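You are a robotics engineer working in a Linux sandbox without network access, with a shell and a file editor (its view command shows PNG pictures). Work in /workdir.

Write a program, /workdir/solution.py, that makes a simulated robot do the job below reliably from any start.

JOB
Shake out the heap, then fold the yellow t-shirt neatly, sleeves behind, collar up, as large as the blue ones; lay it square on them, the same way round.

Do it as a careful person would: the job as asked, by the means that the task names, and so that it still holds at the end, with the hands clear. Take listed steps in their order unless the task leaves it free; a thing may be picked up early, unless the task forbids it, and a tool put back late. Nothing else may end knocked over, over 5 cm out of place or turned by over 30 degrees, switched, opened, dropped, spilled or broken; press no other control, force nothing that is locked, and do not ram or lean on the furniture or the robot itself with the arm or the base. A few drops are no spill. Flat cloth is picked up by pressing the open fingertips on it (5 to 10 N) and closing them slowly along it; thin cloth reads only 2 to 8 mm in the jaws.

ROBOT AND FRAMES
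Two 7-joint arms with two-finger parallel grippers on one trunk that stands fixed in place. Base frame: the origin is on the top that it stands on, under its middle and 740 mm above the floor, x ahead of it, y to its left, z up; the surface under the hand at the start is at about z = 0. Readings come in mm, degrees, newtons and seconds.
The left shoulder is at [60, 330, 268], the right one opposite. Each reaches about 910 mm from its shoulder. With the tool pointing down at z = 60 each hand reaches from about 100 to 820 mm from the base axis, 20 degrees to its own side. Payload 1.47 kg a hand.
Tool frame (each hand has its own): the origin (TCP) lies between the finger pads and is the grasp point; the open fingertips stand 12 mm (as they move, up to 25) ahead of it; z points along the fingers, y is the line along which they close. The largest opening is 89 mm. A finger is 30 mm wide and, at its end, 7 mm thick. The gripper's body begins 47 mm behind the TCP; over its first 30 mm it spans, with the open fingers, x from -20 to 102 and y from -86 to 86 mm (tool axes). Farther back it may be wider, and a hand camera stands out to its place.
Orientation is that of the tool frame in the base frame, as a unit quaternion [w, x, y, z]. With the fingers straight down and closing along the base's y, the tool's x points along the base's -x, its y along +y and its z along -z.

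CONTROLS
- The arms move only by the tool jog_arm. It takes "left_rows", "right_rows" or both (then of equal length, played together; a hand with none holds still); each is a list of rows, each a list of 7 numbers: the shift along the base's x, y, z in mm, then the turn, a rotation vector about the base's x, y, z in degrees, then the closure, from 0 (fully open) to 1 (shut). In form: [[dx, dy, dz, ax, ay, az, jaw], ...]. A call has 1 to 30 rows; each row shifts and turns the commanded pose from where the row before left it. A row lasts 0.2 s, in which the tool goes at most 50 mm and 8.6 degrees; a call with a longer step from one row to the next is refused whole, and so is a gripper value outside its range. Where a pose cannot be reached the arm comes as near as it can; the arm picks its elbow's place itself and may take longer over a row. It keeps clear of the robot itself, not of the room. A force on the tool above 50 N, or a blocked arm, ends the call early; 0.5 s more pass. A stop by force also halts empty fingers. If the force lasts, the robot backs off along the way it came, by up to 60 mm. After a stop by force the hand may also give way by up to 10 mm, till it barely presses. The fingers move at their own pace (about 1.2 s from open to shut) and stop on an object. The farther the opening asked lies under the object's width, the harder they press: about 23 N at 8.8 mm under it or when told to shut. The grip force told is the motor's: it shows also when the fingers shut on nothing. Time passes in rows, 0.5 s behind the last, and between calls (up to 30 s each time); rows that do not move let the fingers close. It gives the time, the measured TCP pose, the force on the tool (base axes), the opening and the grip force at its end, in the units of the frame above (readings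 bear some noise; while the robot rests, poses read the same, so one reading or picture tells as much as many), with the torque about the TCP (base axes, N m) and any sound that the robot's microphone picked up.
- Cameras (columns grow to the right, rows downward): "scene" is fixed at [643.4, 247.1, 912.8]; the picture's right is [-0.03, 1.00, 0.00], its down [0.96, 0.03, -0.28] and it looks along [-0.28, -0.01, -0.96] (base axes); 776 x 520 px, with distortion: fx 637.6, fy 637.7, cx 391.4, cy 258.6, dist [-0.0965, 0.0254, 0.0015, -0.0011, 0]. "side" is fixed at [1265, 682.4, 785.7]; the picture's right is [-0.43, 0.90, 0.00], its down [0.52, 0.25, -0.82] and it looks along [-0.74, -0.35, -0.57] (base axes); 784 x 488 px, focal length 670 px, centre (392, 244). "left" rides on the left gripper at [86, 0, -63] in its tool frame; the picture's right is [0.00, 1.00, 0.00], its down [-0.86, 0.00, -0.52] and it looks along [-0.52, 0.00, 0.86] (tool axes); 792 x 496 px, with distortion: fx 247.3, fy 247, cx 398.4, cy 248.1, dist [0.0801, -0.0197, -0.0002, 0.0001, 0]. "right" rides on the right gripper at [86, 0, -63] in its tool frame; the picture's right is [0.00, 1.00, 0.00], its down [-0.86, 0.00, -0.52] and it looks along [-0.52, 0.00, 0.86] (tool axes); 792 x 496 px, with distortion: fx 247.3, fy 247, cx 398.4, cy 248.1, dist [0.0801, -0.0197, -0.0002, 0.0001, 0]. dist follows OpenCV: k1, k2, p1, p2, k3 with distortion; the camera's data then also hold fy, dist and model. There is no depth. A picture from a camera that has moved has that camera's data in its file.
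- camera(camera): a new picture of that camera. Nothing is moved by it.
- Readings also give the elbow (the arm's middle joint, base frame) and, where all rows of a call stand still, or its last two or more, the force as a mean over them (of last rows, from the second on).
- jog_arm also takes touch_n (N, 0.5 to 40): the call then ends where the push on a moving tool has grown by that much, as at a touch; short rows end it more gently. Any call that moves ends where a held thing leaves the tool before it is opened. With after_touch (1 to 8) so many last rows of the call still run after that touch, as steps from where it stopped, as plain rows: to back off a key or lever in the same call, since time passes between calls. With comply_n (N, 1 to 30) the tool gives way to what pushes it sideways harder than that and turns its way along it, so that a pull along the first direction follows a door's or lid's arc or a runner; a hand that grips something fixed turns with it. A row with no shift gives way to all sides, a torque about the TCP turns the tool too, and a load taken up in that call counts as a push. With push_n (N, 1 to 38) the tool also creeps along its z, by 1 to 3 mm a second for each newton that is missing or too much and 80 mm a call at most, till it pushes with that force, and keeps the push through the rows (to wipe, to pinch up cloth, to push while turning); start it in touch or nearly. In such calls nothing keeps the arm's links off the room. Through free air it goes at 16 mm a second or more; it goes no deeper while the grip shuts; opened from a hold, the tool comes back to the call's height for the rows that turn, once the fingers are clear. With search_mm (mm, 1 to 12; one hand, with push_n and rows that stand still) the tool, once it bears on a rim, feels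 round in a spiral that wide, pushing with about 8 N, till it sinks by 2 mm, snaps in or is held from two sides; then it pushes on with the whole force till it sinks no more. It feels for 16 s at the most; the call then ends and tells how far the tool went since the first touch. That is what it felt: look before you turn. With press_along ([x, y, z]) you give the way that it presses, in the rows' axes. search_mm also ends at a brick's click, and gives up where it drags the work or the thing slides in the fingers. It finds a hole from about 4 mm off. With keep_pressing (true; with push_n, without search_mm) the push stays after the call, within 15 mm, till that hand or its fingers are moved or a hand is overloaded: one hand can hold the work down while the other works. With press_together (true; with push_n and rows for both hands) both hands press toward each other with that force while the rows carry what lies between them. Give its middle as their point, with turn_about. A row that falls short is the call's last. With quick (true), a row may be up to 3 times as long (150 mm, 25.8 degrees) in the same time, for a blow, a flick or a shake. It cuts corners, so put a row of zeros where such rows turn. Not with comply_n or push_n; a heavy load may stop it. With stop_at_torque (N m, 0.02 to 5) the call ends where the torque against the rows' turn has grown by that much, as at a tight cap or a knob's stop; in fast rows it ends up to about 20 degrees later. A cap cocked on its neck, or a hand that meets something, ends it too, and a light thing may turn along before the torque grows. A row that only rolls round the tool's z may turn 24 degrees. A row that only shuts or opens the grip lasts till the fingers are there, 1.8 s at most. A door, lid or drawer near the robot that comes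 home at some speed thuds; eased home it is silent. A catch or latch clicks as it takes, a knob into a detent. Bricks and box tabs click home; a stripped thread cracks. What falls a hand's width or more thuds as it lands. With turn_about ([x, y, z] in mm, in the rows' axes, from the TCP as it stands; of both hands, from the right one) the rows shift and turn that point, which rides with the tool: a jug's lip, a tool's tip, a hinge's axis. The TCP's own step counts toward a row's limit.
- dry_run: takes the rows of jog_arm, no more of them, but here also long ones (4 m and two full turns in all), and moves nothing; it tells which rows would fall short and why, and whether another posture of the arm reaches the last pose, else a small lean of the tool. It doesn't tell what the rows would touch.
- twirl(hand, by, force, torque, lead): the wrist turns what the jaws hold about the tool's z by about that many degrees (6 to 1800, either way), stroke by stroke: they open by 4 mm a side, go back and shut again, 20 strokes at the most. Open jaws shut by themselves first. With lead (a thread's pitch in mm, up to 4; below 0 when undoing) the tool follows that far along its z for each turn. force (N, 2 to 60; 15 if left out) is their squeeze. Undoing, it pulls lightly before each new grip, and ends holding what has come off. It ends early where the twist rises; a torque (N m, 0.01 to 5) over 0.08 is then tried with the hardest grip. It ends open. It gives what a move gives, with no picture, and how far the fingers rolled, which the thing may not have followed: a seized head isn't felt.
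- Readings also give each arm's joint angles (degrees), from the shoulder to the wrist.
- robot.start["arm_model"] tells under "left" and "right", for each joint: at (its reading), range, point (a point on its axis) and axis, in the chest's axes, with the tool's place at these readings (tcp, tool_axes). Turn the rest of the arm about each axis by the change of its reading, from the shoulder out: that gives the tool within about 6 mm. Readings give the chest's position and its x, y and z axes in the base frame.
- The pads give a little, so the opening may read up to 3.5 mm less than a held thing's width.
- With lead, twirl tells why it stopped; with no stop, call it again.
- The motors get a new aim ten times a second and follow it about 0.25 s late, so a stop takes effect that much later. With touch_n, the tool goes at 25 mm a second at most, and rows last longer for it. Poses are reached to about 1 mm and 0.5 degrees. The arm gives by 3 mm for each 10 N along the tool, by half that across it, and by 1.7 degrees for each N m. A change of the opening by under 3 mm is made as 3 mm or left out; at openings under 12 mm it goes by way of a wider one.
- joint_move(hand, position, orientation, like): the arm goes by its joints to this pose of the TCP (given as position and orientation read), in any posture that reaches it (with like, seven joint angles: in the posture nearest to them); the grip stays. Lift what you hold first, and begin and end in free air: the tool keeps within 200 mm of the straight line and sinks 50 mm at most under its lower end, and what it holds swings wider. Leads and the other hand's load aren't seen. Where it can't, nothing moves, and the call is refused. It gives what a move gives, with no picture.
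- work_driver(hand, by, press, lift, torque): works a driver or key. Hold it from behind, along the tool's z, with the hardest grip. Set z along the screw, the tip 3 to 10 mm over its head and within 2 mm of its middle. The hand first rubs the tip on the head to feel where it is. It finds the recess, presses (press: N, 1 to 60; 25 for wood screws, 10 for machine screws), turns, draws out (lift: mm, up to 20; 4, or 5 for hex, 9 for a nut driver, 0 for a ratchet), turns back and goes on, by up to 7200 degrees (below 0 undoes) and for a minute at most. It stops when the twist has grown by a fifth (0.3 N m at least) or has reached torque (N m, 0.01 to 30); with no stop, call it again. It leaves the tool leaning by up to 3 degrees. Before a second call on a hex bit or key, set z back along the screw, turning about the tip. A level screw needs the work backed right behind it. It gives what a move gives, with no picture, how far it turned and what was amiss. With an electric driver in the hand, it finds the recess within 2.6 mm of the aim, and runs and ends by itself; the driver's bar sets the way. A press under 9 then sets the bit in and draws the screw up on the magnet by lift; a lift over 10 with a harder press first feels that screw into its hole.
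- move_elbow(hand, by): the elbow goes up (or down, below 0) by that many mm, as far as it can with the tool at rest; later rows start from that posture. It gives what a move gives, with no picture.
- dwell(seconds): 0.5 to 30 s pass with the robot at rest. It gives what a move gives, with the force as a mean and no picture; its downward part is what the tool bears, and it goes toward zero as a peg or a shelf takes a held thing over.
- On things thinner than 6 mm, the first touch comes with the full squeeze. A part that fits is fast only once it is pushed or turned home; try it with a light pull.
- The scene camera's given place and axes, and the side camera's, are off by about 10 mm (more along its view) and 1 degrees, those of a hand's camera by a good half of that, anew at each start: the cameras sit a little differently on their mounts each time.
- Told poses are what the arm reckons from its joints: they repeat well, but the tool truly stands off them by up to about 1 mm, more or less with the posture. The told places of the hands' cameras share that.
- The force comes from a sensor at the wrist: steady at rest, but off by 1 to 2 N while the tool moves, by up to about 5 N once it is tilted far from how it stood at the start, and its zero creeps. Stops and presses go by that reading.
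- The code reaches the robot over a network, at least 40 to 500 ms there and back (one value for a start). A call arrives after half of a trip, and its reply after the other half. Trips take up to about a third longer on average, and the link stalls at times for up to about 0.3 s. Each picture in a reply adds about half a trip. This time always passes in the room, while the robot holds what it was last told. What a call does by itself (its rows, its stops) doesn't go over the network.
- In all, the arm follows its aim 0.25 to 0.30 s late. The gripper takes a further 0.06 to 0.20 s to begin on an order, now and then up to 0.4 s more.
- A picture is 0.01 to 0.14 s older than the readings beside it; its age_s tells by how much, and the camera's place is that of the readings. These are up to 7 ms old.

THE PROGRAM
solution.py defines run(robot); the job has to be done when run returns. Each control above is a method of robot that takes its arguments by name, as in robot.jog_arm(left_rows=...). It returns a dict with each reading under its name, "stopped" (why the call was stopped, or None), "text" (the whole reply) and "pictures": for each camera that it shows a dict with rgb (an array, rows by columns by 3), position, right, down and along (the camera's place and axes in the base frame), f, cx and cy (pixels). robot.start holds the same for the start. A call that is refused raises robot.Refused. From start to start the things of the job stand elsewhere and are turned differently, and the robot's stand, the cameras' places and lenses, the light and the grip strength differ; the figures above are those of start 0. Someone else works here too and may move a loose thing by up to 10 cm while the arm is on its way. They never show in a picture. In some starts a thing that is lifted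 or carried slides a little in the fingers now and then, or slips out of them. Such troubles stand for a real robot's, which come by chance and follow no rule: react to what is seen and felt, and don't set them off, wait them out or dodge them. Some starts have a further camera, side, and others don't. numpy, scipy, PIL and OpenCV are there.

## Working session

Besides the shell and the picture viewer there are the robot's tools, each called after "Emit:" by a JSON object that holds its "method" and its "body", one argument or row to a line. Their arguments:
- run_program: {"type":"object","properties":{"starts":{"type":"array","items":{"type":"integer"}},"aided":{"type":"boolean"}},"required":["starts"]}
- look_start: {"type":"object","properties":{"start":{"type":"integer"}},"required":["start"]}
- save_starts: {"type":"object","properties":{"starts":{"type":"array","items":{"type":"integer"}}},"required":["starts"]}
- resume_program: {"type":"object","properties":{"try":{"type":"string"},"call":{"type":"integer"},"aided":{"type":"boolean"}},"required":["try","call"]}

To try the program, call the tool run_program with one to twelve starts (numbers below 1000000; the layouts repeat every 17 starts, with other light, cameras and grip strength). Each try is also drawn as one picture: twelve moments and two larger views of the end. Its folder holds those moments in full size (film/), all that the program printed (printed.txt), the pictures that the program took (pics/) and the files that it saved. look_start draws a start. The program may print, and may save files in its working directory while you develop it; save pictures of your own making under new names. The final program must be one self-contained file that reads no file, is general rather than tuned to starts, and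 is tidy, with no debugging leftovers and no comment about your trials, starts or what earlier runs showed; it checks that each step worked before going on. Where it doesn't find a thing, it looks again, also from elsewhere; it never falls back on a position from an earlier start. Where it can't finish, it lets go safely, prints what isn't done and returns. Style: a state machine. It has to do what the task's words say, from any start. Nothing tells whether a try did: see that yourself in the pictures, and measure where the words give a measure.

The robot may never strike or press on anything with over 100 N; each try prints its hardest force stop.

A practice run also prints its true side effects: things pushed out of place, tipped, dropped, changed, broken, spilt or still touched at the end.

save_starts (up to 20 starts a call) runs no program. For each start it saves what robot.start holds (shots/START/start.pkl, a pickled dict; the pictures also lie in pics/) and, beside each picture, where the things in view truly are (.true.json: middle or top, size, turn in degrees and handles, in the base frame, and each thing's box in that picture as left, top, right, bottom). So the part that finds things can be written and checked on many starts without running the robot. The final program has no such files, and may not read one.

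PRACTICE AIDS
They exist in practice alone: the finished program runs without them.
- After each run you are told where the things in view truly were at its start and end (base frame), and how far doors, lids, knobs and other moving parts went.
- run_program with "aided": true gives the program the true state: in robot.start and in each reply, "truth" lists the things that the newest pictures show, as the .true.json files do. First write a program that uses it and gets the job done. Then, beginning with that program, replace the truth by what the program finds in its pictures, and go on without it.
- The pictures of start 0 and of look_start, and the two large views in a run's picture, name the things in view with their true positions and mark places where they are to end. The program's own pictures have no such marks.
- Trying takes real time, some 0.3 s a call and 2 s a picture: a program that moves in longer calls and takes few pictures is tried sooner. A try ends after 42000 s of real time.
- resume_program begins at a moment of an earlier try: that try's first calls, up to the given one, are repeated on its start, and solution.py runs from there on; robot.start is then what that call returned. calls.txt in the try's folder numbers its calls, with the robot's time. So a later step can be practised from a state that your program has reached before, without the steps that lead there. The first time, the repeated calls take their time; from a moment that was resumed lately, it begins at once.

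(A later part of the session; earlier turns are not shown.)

```bash
cd /workdir; for s in 1009 1010 1011; do echo "=== $s"; dev/f.sh 035_start$s 230 | grep -v "NECK\|profile\|FACE\|AIM" | cut -c1-200; done
```

```text
=== 1009
  PILE [-201.   168.7    0. ] 64.0 [218.  245.7] 
REFUSED joint_move it found no way there; nothing moved
REFUSED joint_move it found no way there; nothing moved
REFUSED joint_move it found no way there; nothing moved
REFUSED joint_move it found no way there; nothing moved
  SEE 1 area 36560 open 0 flat 0 face 0 [] None  clock 165
  HOLD one sure 0.05  spot [604, -177] 168 side 1 keep 0 lift 1 s0.0 r[363, -148, 8]>[570, -169, 9] 2s
  PINCH r w5.2 z6 0s
  SEE 2 area 64028 open 0 flat 0 face 0 [] None  clock 805
  HOLD one sure 0.47  spot [625, -155] 168 side 1 keep 0 lift 1 s0.2 r[186, 30, 8]>[591, -148, 9] 2s
  PINCH r w5.2 z4 0s
  SEE 3 area 58616 open 0 flat 0 face 0 [] None  clock 1193
  HOLD HH sure 0.24  spot [200, 11] 324 side -1 keep 0 lift 0.87 s4.1 l[606, -158, 11]>[320, 118, 10] r[339, -181, 9]>[135, -137, 13] 10s
  PINCH l w3.6 z6 r w8.4 z7 0s
  SEE 4 area 143668 open 0 flat 0 face 0 [ 2.  -0.1  1.   0.8  2.6] ([166, 2], 323)  clock 1826
  HOLD HH sure 0.76  spot [200, 11] 324 side -1 keep 0 lift 0.87 s4.9 l[288, 108, 12]>[320, 118, 14] r[116, -114, 11]>[135, -137, 14] 13s
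  PINCH l w3.6 z9 r w4.4 z8 0s
  SEE 5 area 156340 open 1 flat 0 face -1 [1.4 1.  1.2 0.5 1.4] ([206, 16], 318)  clock 2670
  HOLD HH sure 1.00  spot [582, -28] 216 side 1 keep 1 lift 1 s2.0 l[294, 123, 7]>[461, 79, 14] r[129, -107, 5]>[646, -176, 10] 7s
  PINCH l w3.1 z5 r w3.6 z4 0s
  SEE 6 area 156772 open 1 flat 1 face 1 [0.9 0.4 0.8 0.4 1.4] ([574, -29], 219)  clock 3361
  FOLDS {1: 99} FOLD_SIDE [574, -29] 218.9 
  TAKE 10 keys s0.2 l[151, -100, 7]>[282, -262, 12] r[466, 76, 7]>[521, 7, 13]
  PINCH l w4.0 z6 r w4.4 z6 0s
  FOLDS {1: 90, -1: 108} FOLD_SIDE [570, -21] 219.9 
  TAKE 10 keys s0.0 l[653, -161, 8]>[592, -89, 14] r[480, -372, 5]>[356, -223, 29]
  PINCH l w3.6 z6 r w3.1 z4 0s
  TROUBLE 'a side is folded in too far'
  FOLDS {1: 90, -1: 108} SHAKE_OUT [580, -22] 218.6 
  HOLD one sure 0.24  spot [541, -283] 144 side 1 keep 0 lift 1 s0.0 r[534, 16, 7]>[513, -263, 11] 2s
  PINCH r w4.8 z5 0s
  SEE 10 area 68800 open 0 flat 0 face 0 [] None  clock 4253
  HOLD AH sure 0.43  spot [181, -349] 36 side -1 keep 0 lift 1 s0.4 l[233, 18, 7]>[77, -147, 8] r[517, -279, 7]>[342, -511, 10] 5s
  PINCH l w4.8 z5 r w4.4 z4 0s
  SEE 11 area 84348 open 0 flat 0 face 0 [] None  clock 4797
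  HOLD SS sure 0.42  spot [581, 14] 228 side 1 keep 0 lift 1 s0.4 l[418, -175, 9]>[387, 142, 9] r[323, -496, 9]>[729, -166, 10] 4s
  PINCH l w4.4 z5 r w4.4 z6 0s
  SEE 12 area 130156 open 0 flat 0 face 0 [5.1 0.6 0.8 2.3 3.8] ([711, -189], 168)  clock 5537
  HOLD AA sure 0.87  spot [200, 11] 324 side -1 keep 0 lift 1 s3.4 l[344, 30, 8]>[316, 112, 13] r[276, -215, 12]>[140, -130, 15] 6s
  PINCH l w4.0 z2 r w4.0 z8 0s
  SEE 13 area 150556 open 1 flat 0 face 1 [ 1.8 -0.1  0.9  0.3  1.9] ([552, -218], 147)  clock 6180
  HOLD HH sure 1.00 straight spot [582, -28] 216 side 1 keep 1 lift 1 s1.3 l[628, -75, 4]>[467, 70, 9] r[451, -331, 5]>[640, -167, 10] 6s
  PINCH l w3.1 z2 r w2.3 z3 0s
  SEE 14 area 161460 open 1 flat 1 face 1 [0.5 0.2 0.9 0.3 1. ] ([578, -43], 214)  clock 6617
  FOLDS {1: 99} FOLD_SIDE [578, -43] 214.5 
  TAKE 10 keys s0.4 l[149, -79, 7]>[270, -255, 12] r[473, 83, 6]>[539, -13, 13]
  PINCH l w4.0 z6 r w3.1 z6 0s
  FOLDS {1: 101, -1: 97} FOLD_SIDE [578, -42] 214.6 
  TAKE 10 keys s0.0 l[649, -178, 8]>[593, -97, 14] r[421, -389, 5]>[316, -237, 30]
  PINCH l w5.2 z6 r w2.7 z3 0s
  TROUBLE 'a side is folded in too far'
  FOLDS {1: 101, -1: 97} SHAKE_OUT [582, -38] 215.2 
  HOLD one sure 0.11  spot [604, -177] 168 side 1 keep 0 lift 1 s0.0 r[527, -170, 7]>[570, -169, 9] 2s
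  PINCH r w9.7 z5 0s
  SEE 18 area 61640 open 0 flat 0 face 0 [] None  clock 8126
  HOLD AS sure 0.15  spot [582, -28] 216 side 1 keep 0 lift 1 s0.1 l[385, -60, 7]>[442, 105, 9] r[602, -168, 8]>[665, -203, 10] 6s
  PINCH l w5.2 z3 r w6.7 z9 0s
  SEE 19 area 120680 open 0 flat 0 face 0 [4.8 0.2 1.3 2.3 4.7] ([295, -359], 58)  clock 8974
  HOLD AA sure 0.68  spot [200, 11] 324 side -1 keep 0 lift 1 s0.3 l[272, -227, 7]>[316, 112, 12] r[458, -383, 8]>[140, -130, 15] 7s
  PINCH l w4.4 z3 r w4.0 z6 0s
  SEE 20 area 157132 open 1 flat 0 face 1 [0.6 0.1 1.5 0.1 1.4] ([552, -246], 146)  clock 9647
  HOLD HH sure 1.00 straight spot [582, -28] 216 side 1 keep 1 lift 1 s1.2 l[632, -106, 8]>[464, 74, 9] r[451, -371, 4]>[642, -171, 9] 5s
  PINCH l w2.3 z4 r w3.1 z3 0s
  SEE 21 area 168320 open 1 flat 1 face 1 [0.4 0.4 0.7 0.1 0.3] ([569, -45], 217)  clock 10074
  FOLDS {1: 99} FOLD_SIDE [569, -45] 216.6 
  TAKE 10 keys s0.5 l[149, -94, 7]>[274, -262, 12] r[460, 77, 6]>[529, -16, 13]
  PINCH l w4.4 z7 r w3.6 z5 0s
  FOLDS {1: 100, -1: 98} FOLD_SIDE [576, -45] 216.7 
  TAKE 10 keys s0.0 l[658, -183, 8]>[592, -94, 14] r[423, -426, 5]>[293, -251, 31]
  PINCH l w2.3 z6 r w2.7 z3 0s
  FOLDS {1: 100, -1: 93} FOLD_HALF [576, -38] 218.0 
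  TAKE 10 keys s0.5 l[172, -257, 10]>[538, 20, 26] r[277, -385, 14]>[630, -104, 27]
  PINCH l w3.1 z6 r w3.6 z11 0s
  PACKET at [755.5  71. ] turn -24.6 size [206.9 231.3] want [218.  245.7] mf 789 {'size': 0.66, 'out': 0.1, 'corners': 0.59, 'creases': 0.71, 'collar': 0.69} own [510.6 -97.6] 39.5 pile [-200.1  168.
  TAKE 15 keys s0.3 l[530, 17, 7]>[-225, 265, 63] r[631, -107, 9]>[-103, 205, 63]
  PINCH l w8.8 z7 r w6.7 z8 0s
  PACKET at [-12.1   1.9] turn -5.7 size [219.7 229.4] want [218.  245.7] mf 24 {'size': 0.74, 'out': 0.14, 'corners': 0.65, 'creases': 0.0, 'collar': 0.37} own [-210.2  175.7] 58.3 pile [-200.1  168.
  TAKE 7 keys s1.4 l[-137, 108, 53]>[-139, 112, 61]
  PINCH l w5.7 z53 0s
  PACKET at [-5.8  3.1] turn -5.4 size [223.3 225.3] want [218.  245.7] mf 19 {'size': 0.93, 'out': 0.38, 'corners': 0.72, 'creases': 0.01, 'collar': 0.4} own [-203.9  173.9] 58.7 pile [-200.1  168.6]
  TAKE 7 keys s2.0 l[-129, 106, 53]>[-139, 110, 61]
  PINCH l w6.1 z54 0s
  PACKET at [-4.6  1.6] turn -5.7 size [225.8 224.5] want [218.  245.7] mf 19 {'size': 0.97, 'out': 0.4, 'corners': 0.71, 'creases': 0.0, 'collar': 0.39} own [-203.5  172.1] 58.4 pile [-200.1  168.6] 
=== 1010
  PILE [-192.2  144.     0. ] 48.6 [214.7 243.8] 
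  SEE 1 area 32780 open 0 flat 0 face 0 [] None  clock 186
  HOLD one sure 0.05  spot [599, -174] 168 side 1 keep 0 lift 1 s0.0 r[310, -126, 9]>[564, -167, 9] 2s
  PINCH r w4.8 z9 0s
  SEE 2 area 67924 open 0 flat 0 face 0 [] None  clock 867
  HOLD one sure 0.47  spot [599, -174] 168 side 1 keep 0 lift 1 s0.0 r[178, -3, 9]>[564, -167, 10] 2s
  PINCH r w4.8 z4 0s
  SEE 3 area 62536 open 0 flat 0 face 0 [] None  clock 1280
  HOLD HS sure 0.33  spot [177, -350] 36 side -1 keep 0 lift 1 s3.0 l[109, -123, 8]>[70, -144, 10] r[568, -173, 8]>[341, -516, 13] 5s
  PINCH l w4.4 z6 r w5.5 z5 0s
  SEE 4 area 78848 open 0 flat 0 face 0 [] None  clock 1868
  HOLD HH sure 0.58  spot [214, -10] 324 side -1 keep 0 lift 0.87 s1.2 l[403, -228, 7]>[335, 97, 12] r[339, -504, 9]>[150, -158, 10] 8s
  PINCH l w3.3 z5 r w4.8 z7 0s
  SEE 5 area 156788 open 1 flat 0 face 1 [1.3 0.2 1.1 0.5 1.4] ([216, -6], 322)  clock 2595
  HOLD HH sure 1.00  spot [575, -26] 216 side 1 keep 1 lift 1 s1.8 l[144, -140, 4]>[454, 81, 10] r[312, 95, 6]>[639, -174, 9] 6s
  PINCH l w4.0 z3 r w2.4 z3 0s
  SEE 6 area 144404 open 0 flat 0 face 0 [2.4 0.2 1.1 0.5 2.5] ([569, -35], 211)  clock 3392
  HOLD HH sure 1.00  spot [575, -26] 216 side 1 keep 1 lift 1 s1.9 l[477, 83, 4]>[454, 81, 16] r[634, -161, 4]>[639, -174, 9] 6s
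  PINCH l w3.5 z3 r w4.0 z2 0s
  SEE 7 area 145248 open 1 flat 0 face 1 [1.6 0.3 1.6 0.4 2.4] ([575, -26], 214)  clock 3918
  HOLD swap sure 1.00  spot [405, 14] 252 side 1 keep 1 lift 1 s2.9 l[477, 91, 5]>[244, 29, 12] r[638, -157, 4]>[544, -68, 10] 6s
  PINCH l w5.3 z3 r w3.5 z1 0s
  SEE 8 area 101832 open 0 flat 0 face 0 [] None  clock 4344
  HOLD HH sure 1.00  spot [214, -10] 324 side -1 keep 1 lift 0.87 s0.4 l[261, 52, 9]>[335, 97, 14] r[539, -56, 4]>[150, -158, 15] 6s
  PINCH l w2.9 z6 r w3.5 z2 0s
  SEE 9 area 161596 open 1 flat 1 face -1 [0.3 0.7 1.  0.4 0.9] ([223, 5], 323)  clock 4861
  HOLD HH sure 1.00 straight spot [214, -10] 324 side -1 keep 1 lift 0.87 s0.5 l[319, 138, 9]>[328, 86, 13] r[146, -116, 9]>[158, -148, 15] 5s
  PINCH l w2.4 z6 r w3.5 z6 0s
  SEE 10 area 166464 open 1 flat 1 face -1 [0.5 0.5 0.8 0.2 0.5] ([224, -27], 322)  clock 5382
  HOLD HH sure 1.00 straight spot [575, -26] 216 side 1 keep 1 lift 1 s1.8 l[326, 95, 7]>[462, 70, 10] r[139, -150, 9]>[632, -163, 9] 6s
  PINCH l w2.9 z5 r w3.3 z6 0s
  SEE 11 area 173844 open 1 flat 1 face 1 [ 1.3  1.2  0.8  0.1 -0.2] ([570, -40], 216)  clock 6005
  FOLDS {1: 97} FOLD_SIDE [570, -40] 215.8 
  TAKE 10 keys s0.0 l[484, 88, 4]>[543, 6, 12] r[212, -47, 7]>[329, -208, 16]
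  PINCH l w4.8 z2 r w3.5 z4 0s
  FOLDS {1: 94, -1: 101} FOLD_SIDE [568, -34] 216.8 
  TAKE 10 keys s0.0 l[650, -160, 7]>[598, -91, 14] r[379, -433, 6]>[261, -276, 31]
  PINCH l w1.5 z7 r w3.5 z5 0s
  TROUBLE Trouble('the jaws have not caught the cloth')
  ROOM_FOR ['left'] [0, 0, 118] of [0, 0, 118] 0s
  ROOM_FOR ['right'] [0, 0, 120] of [0, 0, 120] 0s
  FOLDS {1: 93, -1: 101} FOLD_SIDE [573, -30] 216.3 
  TAKE 10 keys s0.0 l[649, -158, 7]>[600, -91, 14] r[457, -368, 5]>[344, -215, 29]
  PINCH l w2.0 z6 r w4.0 z2 0s
  FOLDS {1: 93, -1: 95} FOLD_HALF [572, -23] 217.6 
  TAKE 10 keys s3.8 l[171, -235, 9]>[527, 31, 27] r[257, -363, 14]>[622, -76, 31]
  PINCH l w3.5 z5 r w2.9 z12 0s
  PACKET at [669.9 302.8] turn -11.4 size [217.8 239. ] want [214.7 243.8] mf 693 {'size': 0.21, 'out': 0.54, 'corners': 0.87, 'creases': 0.51, 'collar': 0.41} own [509.7 -73.2] 37.1 pile [-192.6  144
  TAKE 15 keys s2.5 l[521, 43, 8]>[-203, 244, 64] r[622, -98, 8]>[-95, 141, 63]
  PINCH l w6.8 z7 r w7.7 z7 0s
  PACKET at [-1.5 -5.2] turn -3.3 size [244.  241.5] want [214.7 243.8] mf 23 {'size': 1.33, 'out': 0.47, 'corners': 0.87, 'creases': 0.96, 'collar': 0.35} own [-197.2  141.3] 45.2 pile [-192.6  144.2
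  TAKE 12 keys s0.9 l[-213, 266, 58]>[-214, 251, 65] r[-77, 130, 53]>[-89, 139, 63]
  PINCH l w4.8 z56 r w6.4 z49 0s
  PACKET at [-5.5  3.5] turn -4.3 size [255.9 246. ] want [214.7 243.8] mf 35 {'size': 1.87, 'out': 0.4, 'corners': 1.12, 'creases': 0.0, 'collar': 0.42} own [-194.4  150.4] 44.2 pile [-192.6  144.2] 
  TAKE 7 keys s3.0 l[-179, 26, 57]>[-184, 33, 66]
  PINCH l w7.7 z55 0s
  TROUBLE 'the folded shirt is not neat: size'
  PACKET at [ 2.2 -1.5] turn -0.8 size [254.7 247.4] want [214.7 243.8] mf 24 {'size': 1.82, 'out': 0.29, 'corners': 1.12, 'creases': 0.11, 'collar': 0.36} own [-192.   141.6] 47.6 pile [-192.6  144.2
  SEE 19 area 71132 open 0 flat 0 face 0 [] None  clock 9359
  SEE 19 area 84596 open 0 flat 0 face 0 [] None  clock 9391
  SEE 19 area 79052 open 0 flat 0 face 0 [] None  clock 9458
  HOLD one sure 0.41  spot [599, -174] 168 side 1 keep 0 lift 1 s0.5 r[-10, 122, 8]>[564, -167, 9] 2s
  TROUBLE Trouble('the shirt does not lie as it was seen')
  SEE 20 area 80116 open 0 flat 0 face 0 [] None  clock 9532
  HOLD one sure 0.57  spot [599, -174] 168 side 1 keep 0 lift 1 s0.4 r[-247, -27, 8]>[564, -167, 11] 3s
  PINCH r w0.0 z5 0s
  TROUBLE Trouble('the jaws have not caught the cloth')
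  ROOM_FOR ['right'] [0, 0, 118] of [0, 0, 118] 0s
  SEE 21 area 73368 open 0 flat 0 face 0 [] None  clock 9686
  SEE 21 area 80048 open 0 flat 0 face 0 [] None  clock 9711
  SEE 21 area 75108 open 0 flat 0 face 0 [] None  clock 9743
  SEE 21 area 78492 open 0 flat 0 face 0 [] None  clock 9771
  HOLD one sure 0.13  spot [599, -174] 168 side 1 keep 0 lift 1 s1.1 r[-357, 185, 12]>[564, -167, 10] 19s
  TROUBLE Trouble('the shirt does not lie as it was seen')
  SEE 22 area 80056 open 0 flat 0 face 0 [] None  clock 9899
  SEE 22 area 72472 open 0 flat 0 face 0 [] None  clock 9932
  SEE 22 area 75708 open 0 flat 0 face 0 [] None  clock 9977
  SEE 22 area 77068 open 0 flat 0 face 0 [] None  clock 10000
  HOLD one sure 0.44  spot [599, -174] 168 side 1 keep 0 lift 1 s0.4 r[-17, 114, 9]>[564, -167, 9] 2s
  TROUBLE Trouble('the shirt does not lie as it was seen')
  SEE 23 area 66920 open 0 flat 0 face 0 [] None  clock 10104
  SEE 23 area 81352 open 0 flat 0 face 0 [] None  clock 10148
  HOLD one sure 0.76  spot [599, -174] 168 side 1 keep 0 lift 1 s0.8 r[-404, 133, 11]>[564, -167, 9] 2s
  TROUBLE Trouble('the shirt does not lie as it was seen')
  SEE 24 area 76112 open 0 flat 0 face 0 [] None  clock 10236
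  SEE 24 area 74324 open 0 flat 0 face 0 [] None  clock 10269
  SEE 24 area 75856 open 0 flat 0 face 0 [] None  clock 10353
  SEE 24 area 85628 open 0 flat 0 face 0 [] None  clock 10387
  HOLD one sure 0.48  spot [599, -174] 168 side 1 keep 0 lift 1 s0.7 r[-399, 115, 9]>[564, -167, 9] 3s
  TROUBLE Trouble('the shirt does not lie as it was seen')
  SEE 25 area 72280 open 0 flat 0 face 0 [] None  clock 10456
  SEE 25 area 75464 open 0 flat 0 face 0 [] None  clock 10493
  SEE 25 area 76288 open 0 flat 0 face 0 [] None  clock 10530
  HOLD one sure 0.33  spot [599, -174] 168 side 1 keep 0 lift 1 s2.4 r[-21, 109, 9]>[564, -167, 9] 2s
Not done: the yellow shirt does not lie folded on the pile. Stopped while shaking the shirt out: time cap.
=== 1011
  PILE [264.5  42.    0. ] 155.0 [212.3 240.6] 
  SEE 1 area 33132 open 0 flat 0 face 0 [] None  clock 141
  HOLD one sure 0.10  spot [280, 221] 24 side 1 keep 0 lift 1 s1.0 l[666, 307, 9]>[312, 235, 12] 2s
  PINCH l w4.9 z7 0s
  SEE 2 area 47812 open 0 flat 0 face 0 [] None  clock 840
  HOLD AS sure 0.10  spot [344, 497] 324 side -1 keep 0 lift 1 s1.1 l[630, 427, 6]>[484, 630, 10] r[319, 226, 9]>[261, 322, 17] 7s
  PINCH l w3.5 z3 r w8.0 z5 0s
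  SEE 3 area 89516 open 0 flat 0 face 0 [] None  clock 1516
  HOLD HS sure 0.54  spot [280, 433] 348 side -1 keep 0 lift 1 s0.5 l[492, 630, 8]>[363, 651, 9] r[529, 269, 9]>[267, 201, 11] 4s
  PINCH l w3.1 z5 r w5.6 z4 0s
  SEE 4 area 151576 open 0 flat 0 face 0 [3.6 0.1 0.9 0.5 1.9] ([388, 171], 66)  clock 2070
  HOLD HH sure 0.73  spot [259, 412] 348 side -1 keep 0 lift 1 s0.7 l[271, 271, 12]>[326, 559, 10] r[538, 128, 7]>[261, 251, 9] 9s
  PINCH l w4.5 z9 r w3.8 z2 0s
  SEE 5 area 171572 open 1 flat 1 face 1 [0.7 0.6 1.1 0.3 0. ] ([259, 411], 349)  clock 2916
  FOLDS {1: 96} FOLD_SIDE [259, 411] 349.4 
  TAKE 10 keys s0.5 l[238, 268, 9]>[254, 350, 19] r[514, 170, 4]>[545, 339, 19]
  PINCH l w3.5 z7 r w4.5 z4 0s
  FOLDS {1: 95, -1: 97} FOLD_SIDE [252, 409] 349.7 
  TAKE 10 keys s0.4 l[296, 555, 7]>[277, 449, 18]
  PINCH l w2.8 z5 0s
  FOLDS {1: 94, -1: 97} FOLD_SIDE [252, 416] 349.3 
  TAKE 10 keys s0.0 l[645, 565, 4]>[602, 338, 25]
  PINCH l w3.5 z2 0s
  FOLDS {1: 94, -1: 108} FOLD_HALF [253, 416] 348.0 
  TAKE 10 keys s1.2 l[719, 411, 10]>[252, 490, 28] r[684, 251, 19]>[230, 339, 27]
  PINCH l w3.5 z6 r w2.4 z14 0s
  TROUBLE 'the folded shirt is not neat: size'
  PACKET at [344.9  89.1] turn 20.6 size [223.3 242.4] want [212.3 240.6] mf 386 {'size': 0.5, 'out': 0.43, 'corners': 0.86, 'creases': 0.35, 'collar': 0.62} own [329.5 392.5] 175.7 pile [265.1  42.1]
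  HOLD HH sure 0.53  spot [366, 518] 324 side -1 keep 0 lift 1 s1.3 l[442, 482, 8]>[486, 625, 12] r[417, 301, 9]>[301, 370, 14] 4s
  PINCH l w8.4 z9 r w7.7 z9 0s
  SEE 11 area 56628 open 0 flat 0 face 0 [] None  clock 4990
  HOLD one sure 0.46  spot [259, 200] 24 side 1 keep 0 lift 1 s0.9 l[451, 259, 7]>[291, 214, 11] 2s
  PINCH l w5.2 z5 0s
  SEE 12 area 86968 open 0 flat 0 face 0 [] None  clock 5641
  HOLD HS sure 0.47  spot [259, 412] 348 side -1 keep 0 lift 1 s1.1 l[741, 326, 8]>[341, 630, 9] r[274, 221, 8]>[246, 180, 33] 4s
  PINCH l w4.9 z3 r w5.2 z5 0s
  SEE 13 area 129316 open 0 flat 0 face 0 [ 9.7  0.2 -0.   4.5  3.9] ([163, 264], 29)  clock 6193
  HOLD AA sure 0.98  spot [325, 475] 324 side -1 keep 0 lift 1 s1.4 l[436, 591, 7]>[441, 576, 10] r[590, 351, 18]>[265, 333, 13] 5s
  PINCH l w3.1 z4 r w4.9 z14 0s
  SEE 14 area 162768 open 1 flat 1 face -1 [0.9 0.7 1.1 0.4 0.8] ([670, 207], 142)  clock 6796
  HOLD HH sure 1.00 straight spot [325, 517] 324 side -1 keep -1 lift 1 s0.2 l[758, 340, 6]>[439, 615, 10] r[558, 104, 4]>[267, 379, 15] 5s
  PINCH l w3.5 z3 r w3.1 z3 0s
  SEE 15 area 166060 open 1 flat 1 face 1 [0.6 0.3 0.9 0.2 0.5] ([336, 521], 321)  clock 7346
  FOLDS {1: 96} FOLD_SIDE [336, 521] 321.2 
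  TAKE 10 keys s1.2 l[250, 383, 9]>[325, 476, 14] r[440, 181, 4]>[561, 332, 17]
  PINCH l w4.9 z8 r w3.5 z3 0s
  FOLDS {1: 88, -1: 104} FOLD_SIDE [334, 517] 320.6 
  TAKE 10 keys s0.2 l[450, 622, 4]>[387, 545, 14]
  PINCH l w2.8 z3 0s
  FOLDS {1: 88, -1: 104} FOLD_SIDE [332, 522] 321.3 
  TAKE 10 keys s0.0 l[740, 509, 6]>[573, 301, 25]
  PINCH l w3.1 z4 0s
  FOLDS {1: 88, -1: 112} FOLD_HALF [333, 520] 321.1 
  TAKE 10 keys s2.4 l[731, 308, 10]>[382, 580, 31] r[632, 188, 18]>[294, 467, 34]
  PINCH l w3.5 z6 r w2.4 z14 0s
  TROUBLE 'the folded shirt is not neat: creases'
  PACKET at [469.8 -14.7] turn -17.1 size [208.1 231.1] want [212.3 240.6] mf 497 {'size': 0.43, 'out': 0.27, 'corners': 0.56, 'creases': 1.61, 'collar': 0.38} own [406.9 481.9] 147.0 pile [263.8  34.
  HOLD one sure 0.38  spot [197, 221] 24 side 1 keep 0 lift 1 s0.3 l[441, 359, 9]>[229, 235, 15] 3s
  PINCH l w9.1 z10 0s
  SEE 21 area 47732 open 0 flat 0 face 0 [] None  clock 9481
  HOLD AH sure 0.12  spot [367, 475] 324 side -1 keep 0 lift 1 s0.2 l[505, 354, 7]>[528, 636, 11] r[304, 213, 7]>[263, 272, 12] 5s
  PINCH l w3.1 z5 r w5.9 z5 0s
  SEE 22 area 68720 open 0 flat 0 face 0 [] None  clock 10146
  HOLD HS sure 0.71  spot [282, 433] 348 side -1 keep 0 lift 1 s0.1 l[461, 556, 6]>[364, 650, 9] r[434, 138, 7]>[268, 200, 10] 4s
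  PINCH l w3.5 z4 r w3.8 z3 0s
  SEE 23 area 54908 open 0 flat 0 face 0 [] None  clock 10617
  HOLD SS sure 0.61  spot [303, 454] 336 side -1 keep 0 lift 1 s0.6 l[364, 653, 7]>[429, 650, 10] r[253, 193, 8]>[242, 230, 10] 5s
Not done: the yellow shirt does not lie folded on the pile. Stopped while shaking the shirt out: time cap.
```

```bash
cd /workdir; for s in 1006 1008 1009; do ls runs/035_start$s/pics/*.png | sort -t/ -k4 -n | tail -3 | tr '\n' ' '; echo; done; ls runs/035_start1006/film; python - <<'EOF'
import sys,glob,os,subprocess
a=[]
for s in (1006,1008,1009):
    f=sorted(glob.glob(f'/workdir/runs/035_start{s}/pics/*.png'),key=lambda f:int(os.path.basename(f).split('_')[0]))[-3:]
    a+=[x.split('/runs/')[1] for x in f]
subprocess.run(['python','/workdir/dev/z.py','3','620',*a])
EOF
```

```text
runs/035_start1006/pics/326_left.png runs/035_start1006/pics/327_right.png runs/035_start1006/pics/328_scene.png 
runs/035_start1008/pics/332_right.png runs/035_start1008/pics/333_left.png runs/035_start1008/pics/334_scene.png 
runs/035_start1009/pics/510_left.png runs/035_start1009/pics/511_right.png runs/035_start1009/pics/512_scene.png 
00_0s.png
01_35s.png
02_98s.png
03_143s.png
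04_193s.png
05_263s.png
06_307s.png
07_402s.png
08_496s.png
09_553s.png
10_614s.png
11_678s.png
```

View /tmp/m.jpg

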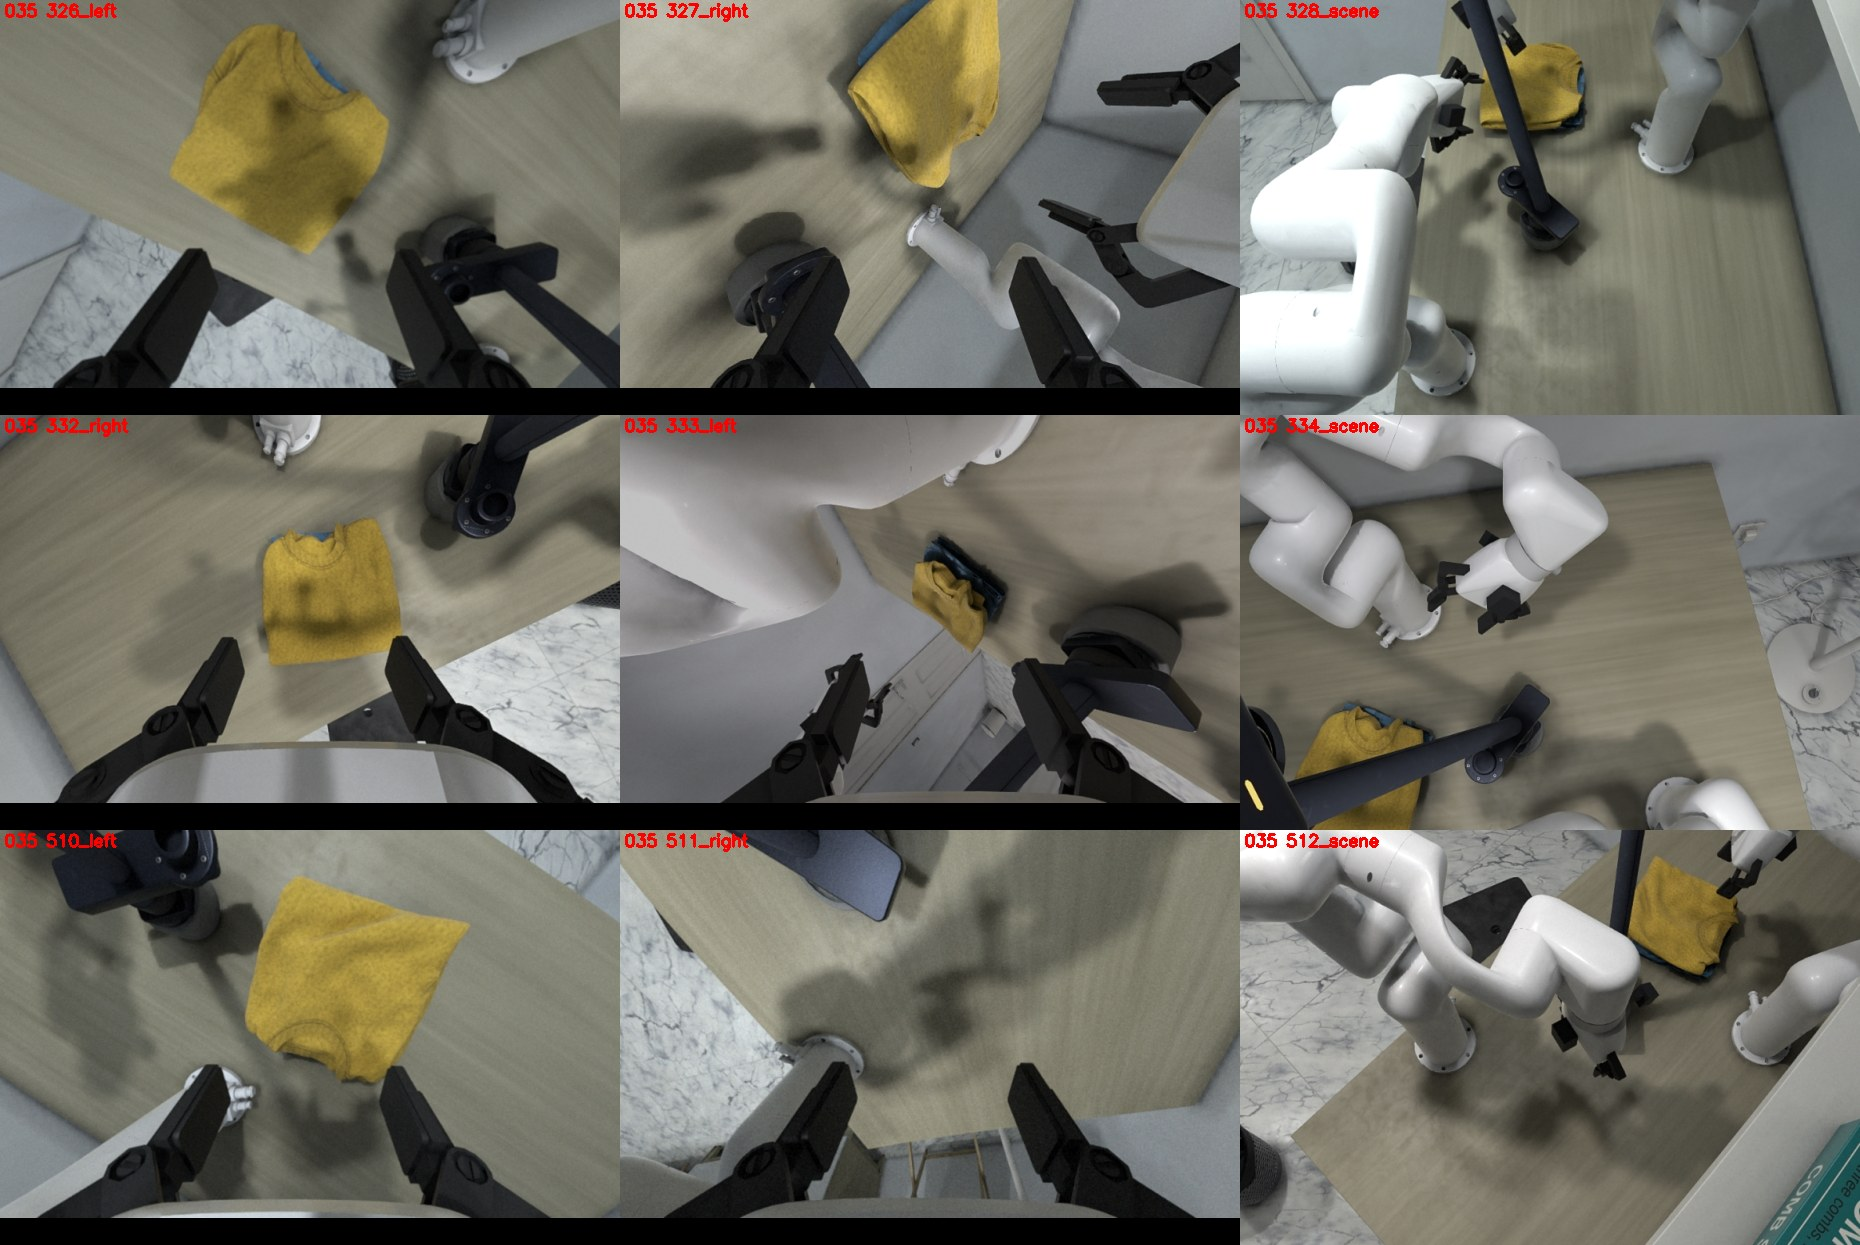

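```bash
cd /workdir; python dev/sheet.py 5 380 'runs/035_start1007/c1[3-5].jpg' 'runs/035_start1009/c0[78].jpg' 'runs/035_start1009/c1[56].jpg' 'runs/035_start1010/c1[4-9].jpg' 'runs/035_start1010/c20.jpg' 'runs/035_start1011/c0[89].jpg' 'runs/035_start1011/c1[789].jpg'; grep -h -A2 "FOLDS" runs/035_start1009/printed.txt | cut -c1-120 | head -24; grep -h -B1 -A2 "FOLD_HALF" runs/035_start1011/printed.txt | cut -c1-120
```

```text
  FOLDS {1: 99} FOLD_SIDE [574, -29] 218.9 
folding a side in
  TAKE 10 keys strain 0.2 cost 2 l[151, -100, 7]>[282, -262, 12] lean 16 r[466, 76, 7]>[521, 7, 13] lean 13
--
  FOLDS {1: 90, -1: 108} FOLD_SIDE [570, -21] 219.9 
    profile 1 62 71 76 81 87 89 91 91 90 91 93 91 91 92 91 93 90 83
folding a side in
--
  FOLDS {1: 90, -1: 108} SHAKE_OUT [580, -22] 218.6 
    profile 1 72 81 85 88 91 94 94 94 93 93 93 92 91 89 90 90 88 78
    profile -1 45 65 73 84 90 93 97 98 100 101 104 105 106 109 112 113 113 117
--
  FOLDS {1: 99} FOLD_SIDE [578, -43] 214.5 
folding a side in
  TAKE 10 keys strain 0.4 cost 2 l[149, -79, 7]>[270, -255, 12] lean 15 r[473, 83, 6]>[539, -13, 13] lean 11
--
  FOLDS {1: 101, -1: 97} FOLD_SIDE [578, -42] 214.6 
    profile 1 92 100 96 95 99 101 103 103 104 105 105 104 103 99 97 102 103 103
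folding a side in
--
  FOLDS {1: 101, -1: 97} SHAKE_OUT [582, -38] 215.2 
    profile 1 93 103 98 97 97 101 102 104 104 104 104 105 103 99 95 99 99 101
    profile -1 55 60 67 78 90 99 106 108 108 106 106 106 104 104 105 105 109 109
--
151 camera scene  | think 0.0 real 2/3853 t 346.3(+0.0) 
  FOLDS {1: 94, -1: 108} FOLD_HALF [253, 416] 348.0 
    profile 1 97 98 97 96 95 95 92 91 90 87 86 85 84 89 100 102 101 98
    profile -1 86 90 93 96 99 102 107 110 111 114 115 114 117 114 113 111 107 107
--
324 camera scene  | think 0.0 real 2/8765 t 707.5(+0.0) 
  FOLDS {1: 88, -1: 112} FOLD_HALF [333, 520] 321.1 
    profile 1 82 86 89 90 90 89 90 89 88 88 87 86 86 86 85 88 89 98
    profile -1 102 105 109 111 113 116 119 121 122 121 122 119 118 114 111 109 106 102
```

View /tmp/m.jpg

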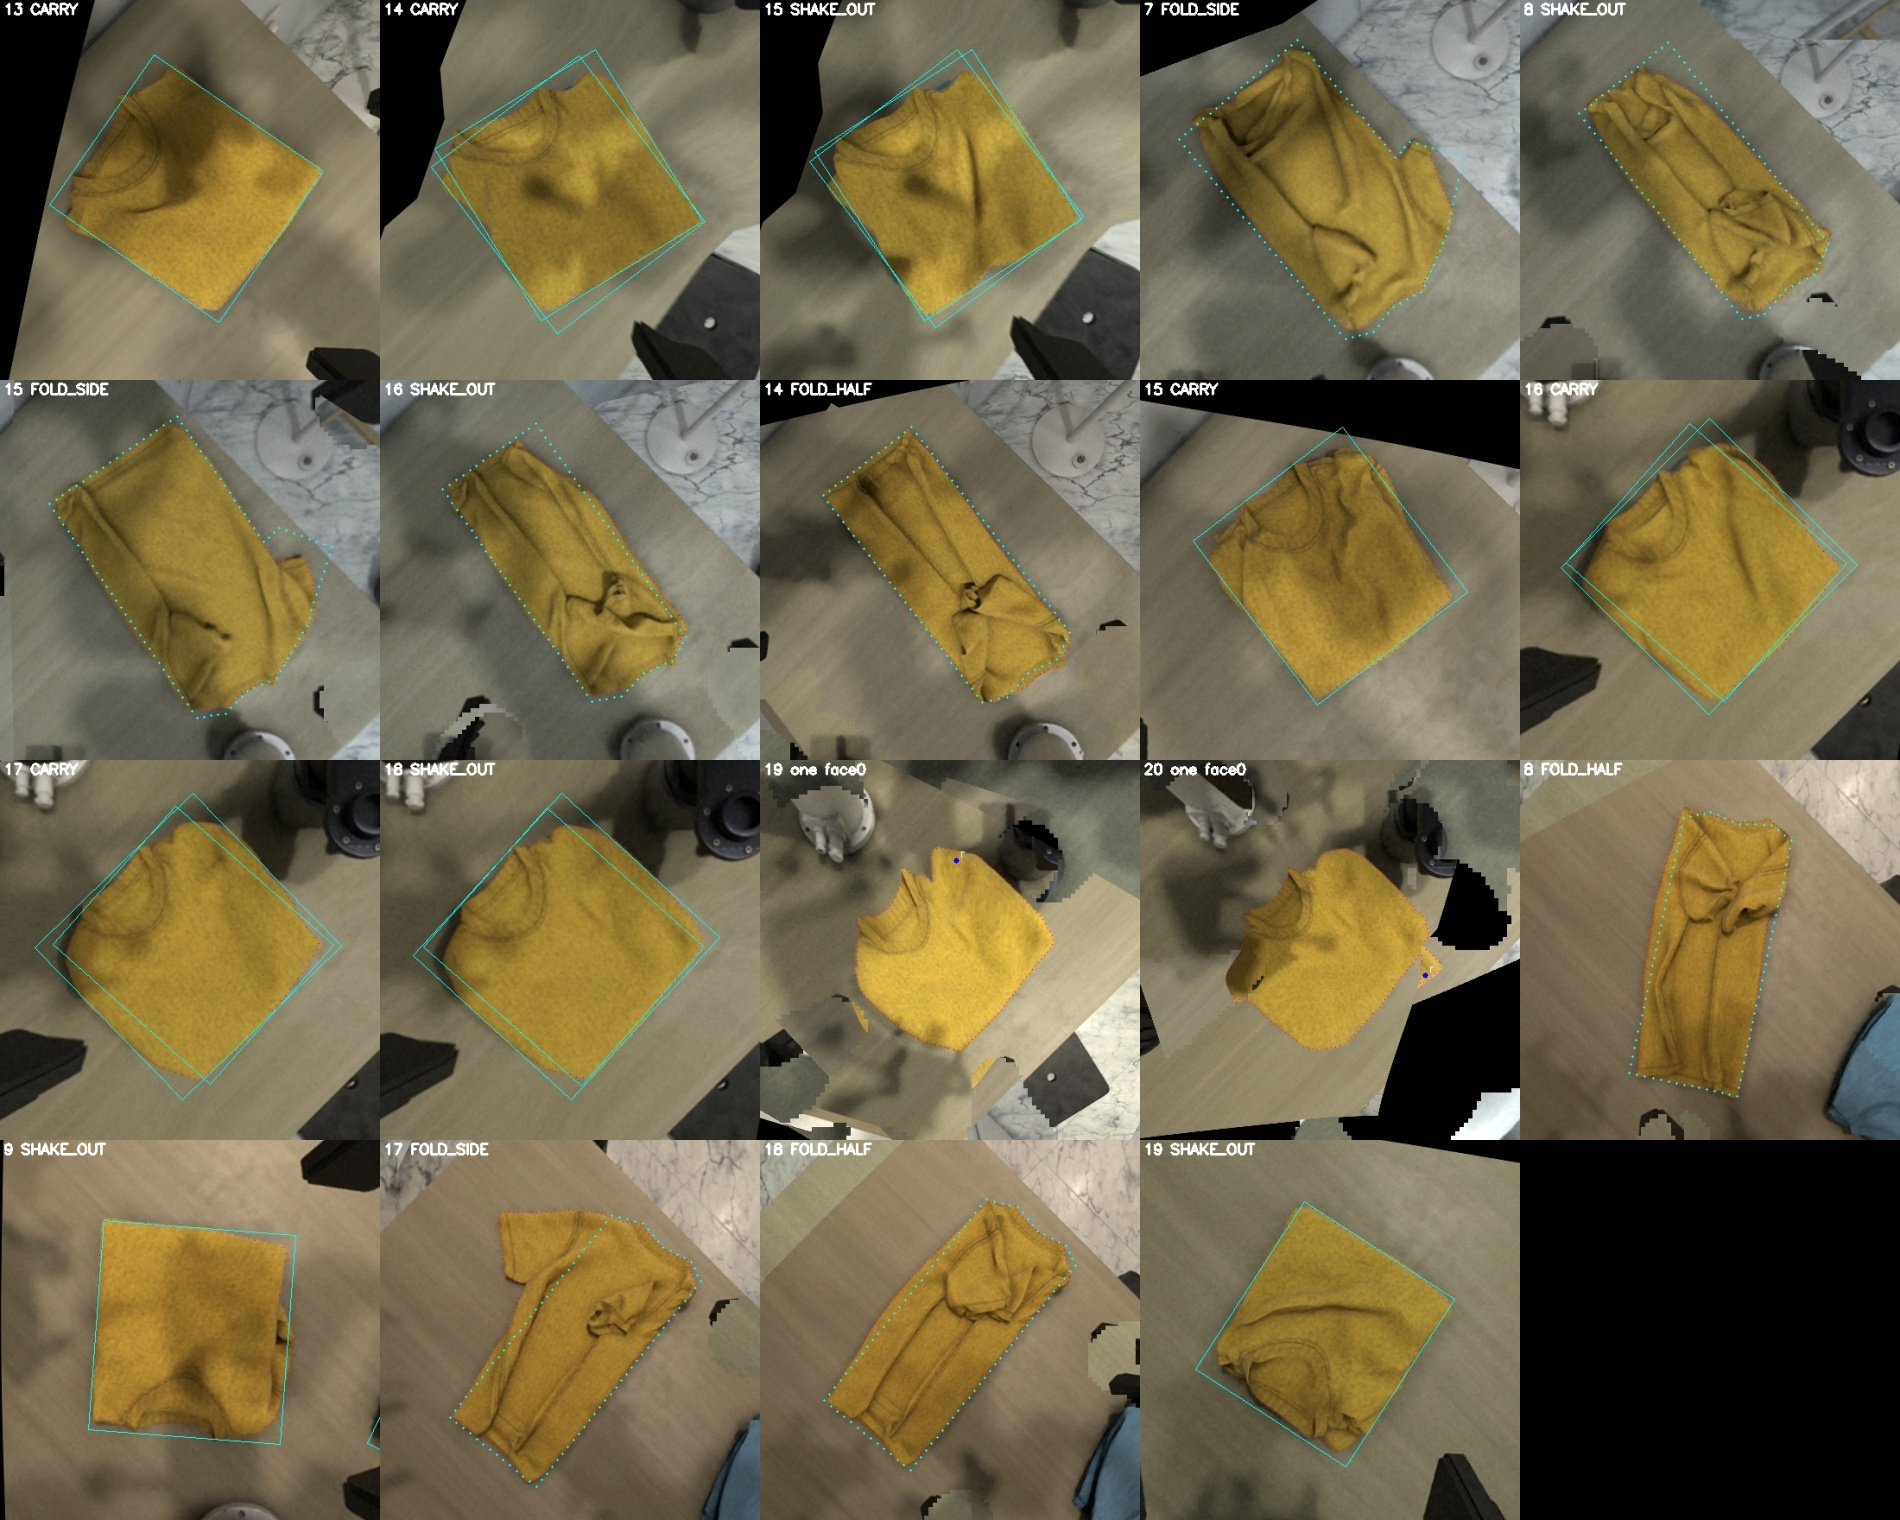

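```bash
cd /workdir; grep -n -B9 "did not get where" runs/035_start1006/printed.txt | cut -c1-210; grep -n "class Chart" -A42 src/d_sight.py; grep -n "def ground" -A8 src/b_arm.py; grep -n "^LENGTH\|^HEM\|NECK_SIDE *=\|SLEEVE_TIP *=\|NECK_SIDE,.*=" src/*.py
```

```text
132-89 jog_arm 4 push | think 0.0 real 61/2634 t 248.5(+2.5)  l[535, -102, 29] w5.9 f4 r[376, -196, 29] w4.1 f1
133-  PINCH l w5.9 z4 r w4.1 z5 0s
134-  GO_ON key 1 strain 5.1 (planned 0.4) dq {'l': [-2, -4, 1, 8, 0, -3, 0], 'r': [-1, 3, 4, -2, 4, 0, 0]} {'l': [31, 54, 16, 70, -12, 64, -87], 'r': [56, 6, -38, 149, 32, 36, 19]}
135-90 jog_arm 7  | think 2.1 real 157/2793 t 252.8(+4.3)  l[498, -100, 134] w5.1 f1 r[367, -231, 138] w3.5 f1
136-91 jog_arm 14  | think 0.2 real 184/2977 t 256.6(+3.8)  l[74, -255, 388] w5.1 f2 r[228, -363, 383] w3.5 f1
137-92 jog_arm 12  | think 0.1 real 49/3027 t 258.4(+1.8) stopped in row 3 (left hand): the force on the tool changed by as much as was asked; the commanded pose now lies on the row's line, as far along as the 
138-  GO_ON key 5 strain 0.1 (planned 0.4) dq {'l': [-3, 12, -3, -15, -3, 1, -8], 'r': [-8, 7, 4, 13, 17, -12, 8]} {'l': [87, 22, 16, 65, -26, 95, 51], 'r': [104, -60, -48, 115, -20, 150, -80]}
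139-  STRETCH span 206 1s
140-93 jog_arm 30  | think 1.5 real 194/3222 t 263.3(+4.9)  l[146, -163, 284] w5.1 f4 r[316, -280, 281] w3.5 f2
141:  TROUBLE Trouble('the left hand did not get where it was sent')
161:class Chart(Grid):
162-    """A square as seen from above, put together from views, the most trusted first.
163-    What it shows is taken to lie at a height over the table or, with an overhang given, over the table and the pile."""
164-
165-    def __init__(self, centre, half, views, room, height, overhang=None, step=2.0):
166-        super().__init__(at_height(centre, height) - [half, half, 0], step)
167-        line = np.arange(int(2 * half / step) // 5 * 5) * step
168-        self.cells = self.origin + np.stack([*np.meshgrid(line, line), np.zeros((len(line),) * 2)], -1)
169-        self.height, self.overhang = height, overhang
170-        if overhang is not None:
171-            self.cells[..., 2] += room.ground(self.cells, overhang)
172-        self.near_table = room.on_table(self.cells) > -70
173-        self.source = np.full(self.cells.shape[:2], -1)
174-        self.layers = []
175-        coarse = self.cells[2::5, 2::5]
176-        for index, view in enumerate(views):
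177-            pixels = view.project(self.cells)
178-            if view.position[2] > SHELF_HEIGHT:
179-                for level in (SHELF_HEIGHT, min(SHELF_HEIGHT + 200, view.position[2])):
180-                    crossing = self.cells + (view.position - self.cells) * level / view.position[2]
181-                    pixels[crossing @ room.axes[1] > room.wall - SHELF_DEPTH - 15] = -999
182-            clear = unhidden(view.position, coarse.reshape(-1, 3), view.blinds).reshape(coarse.shape[:2])
183-            seen = np.kron(clear, np.ones((5, 5), bool)) & view.holds(pixels)
184-            self.source[seen & (self.source < 0)] = index
185-            self.layers.append((view, pixels))
186-
187-    def merged(self, colour, unknown=-1):
188-        """A colour's measure, laid out on the chart. Where no view is sure to be clear, the first may yet show it."""
189-        layers = [cv2.remap(colour(view.rgb), pixels, None, cv2.INTER_LINEAR) for view, pixels in self.layers]
190-        merged = np.where(layers[0] > 0, layers[0], unknown)
191-        for index, values in enumerate(layers):
192-            merged[self.source == index] = values[self.source == index]
193-        return merged
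194-
195-    def outline(self, colour, least=4000.0):
196-        """The outline of the largest patch of a colour, or None."""
197-        mask = largest_patch((self.merged(colour) > 0) & self.near_table)
198-        return Outline(self, mask) if mask.sum() * self.step ** 2 > least else None
199-
200-    def hidden(self, points):
201-        """Whether no view shows these points."""
202-        return self.at(np.pad(self.source[1:-1, 1:-1] < 0, 1, constant_values=True).astype(float), points) > 0
203-
142:    def ground(self, points, overhang=0.0):
143-        """The height at which cloth would lie at these points: it drapes down from the pile, or from so far beyond it."""
144-        if self.pile is None:
145-            return 0 * points[..., 0]
146-        return self.pile.height * np.clip(0.8 - (self.pile.outside(points) - overhang) / 50, 0, 1)
147-
148-    def gaps(self, centres):
149-        """The gap between each sphere of an arm and the nearest fixed thing."""
150-        u, v, z = np.moveaxis(centres @ self.axes.T - [self.end, self.wall, 0], -1, 0)
src/d_sight.py:289:HEM, ARMPIT, CUFF, SLEEVE_TIP = (170, 0), (170, 265), (206, 260), (262, 340)
src/d_sight.py:290:SHOULDER_TIP, NECK_SIDE, NAPE = (149, 427), (54, 473), (0, 462)
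src/d_sight.py:291:LENGTH = NECK_SIDE[1]
```

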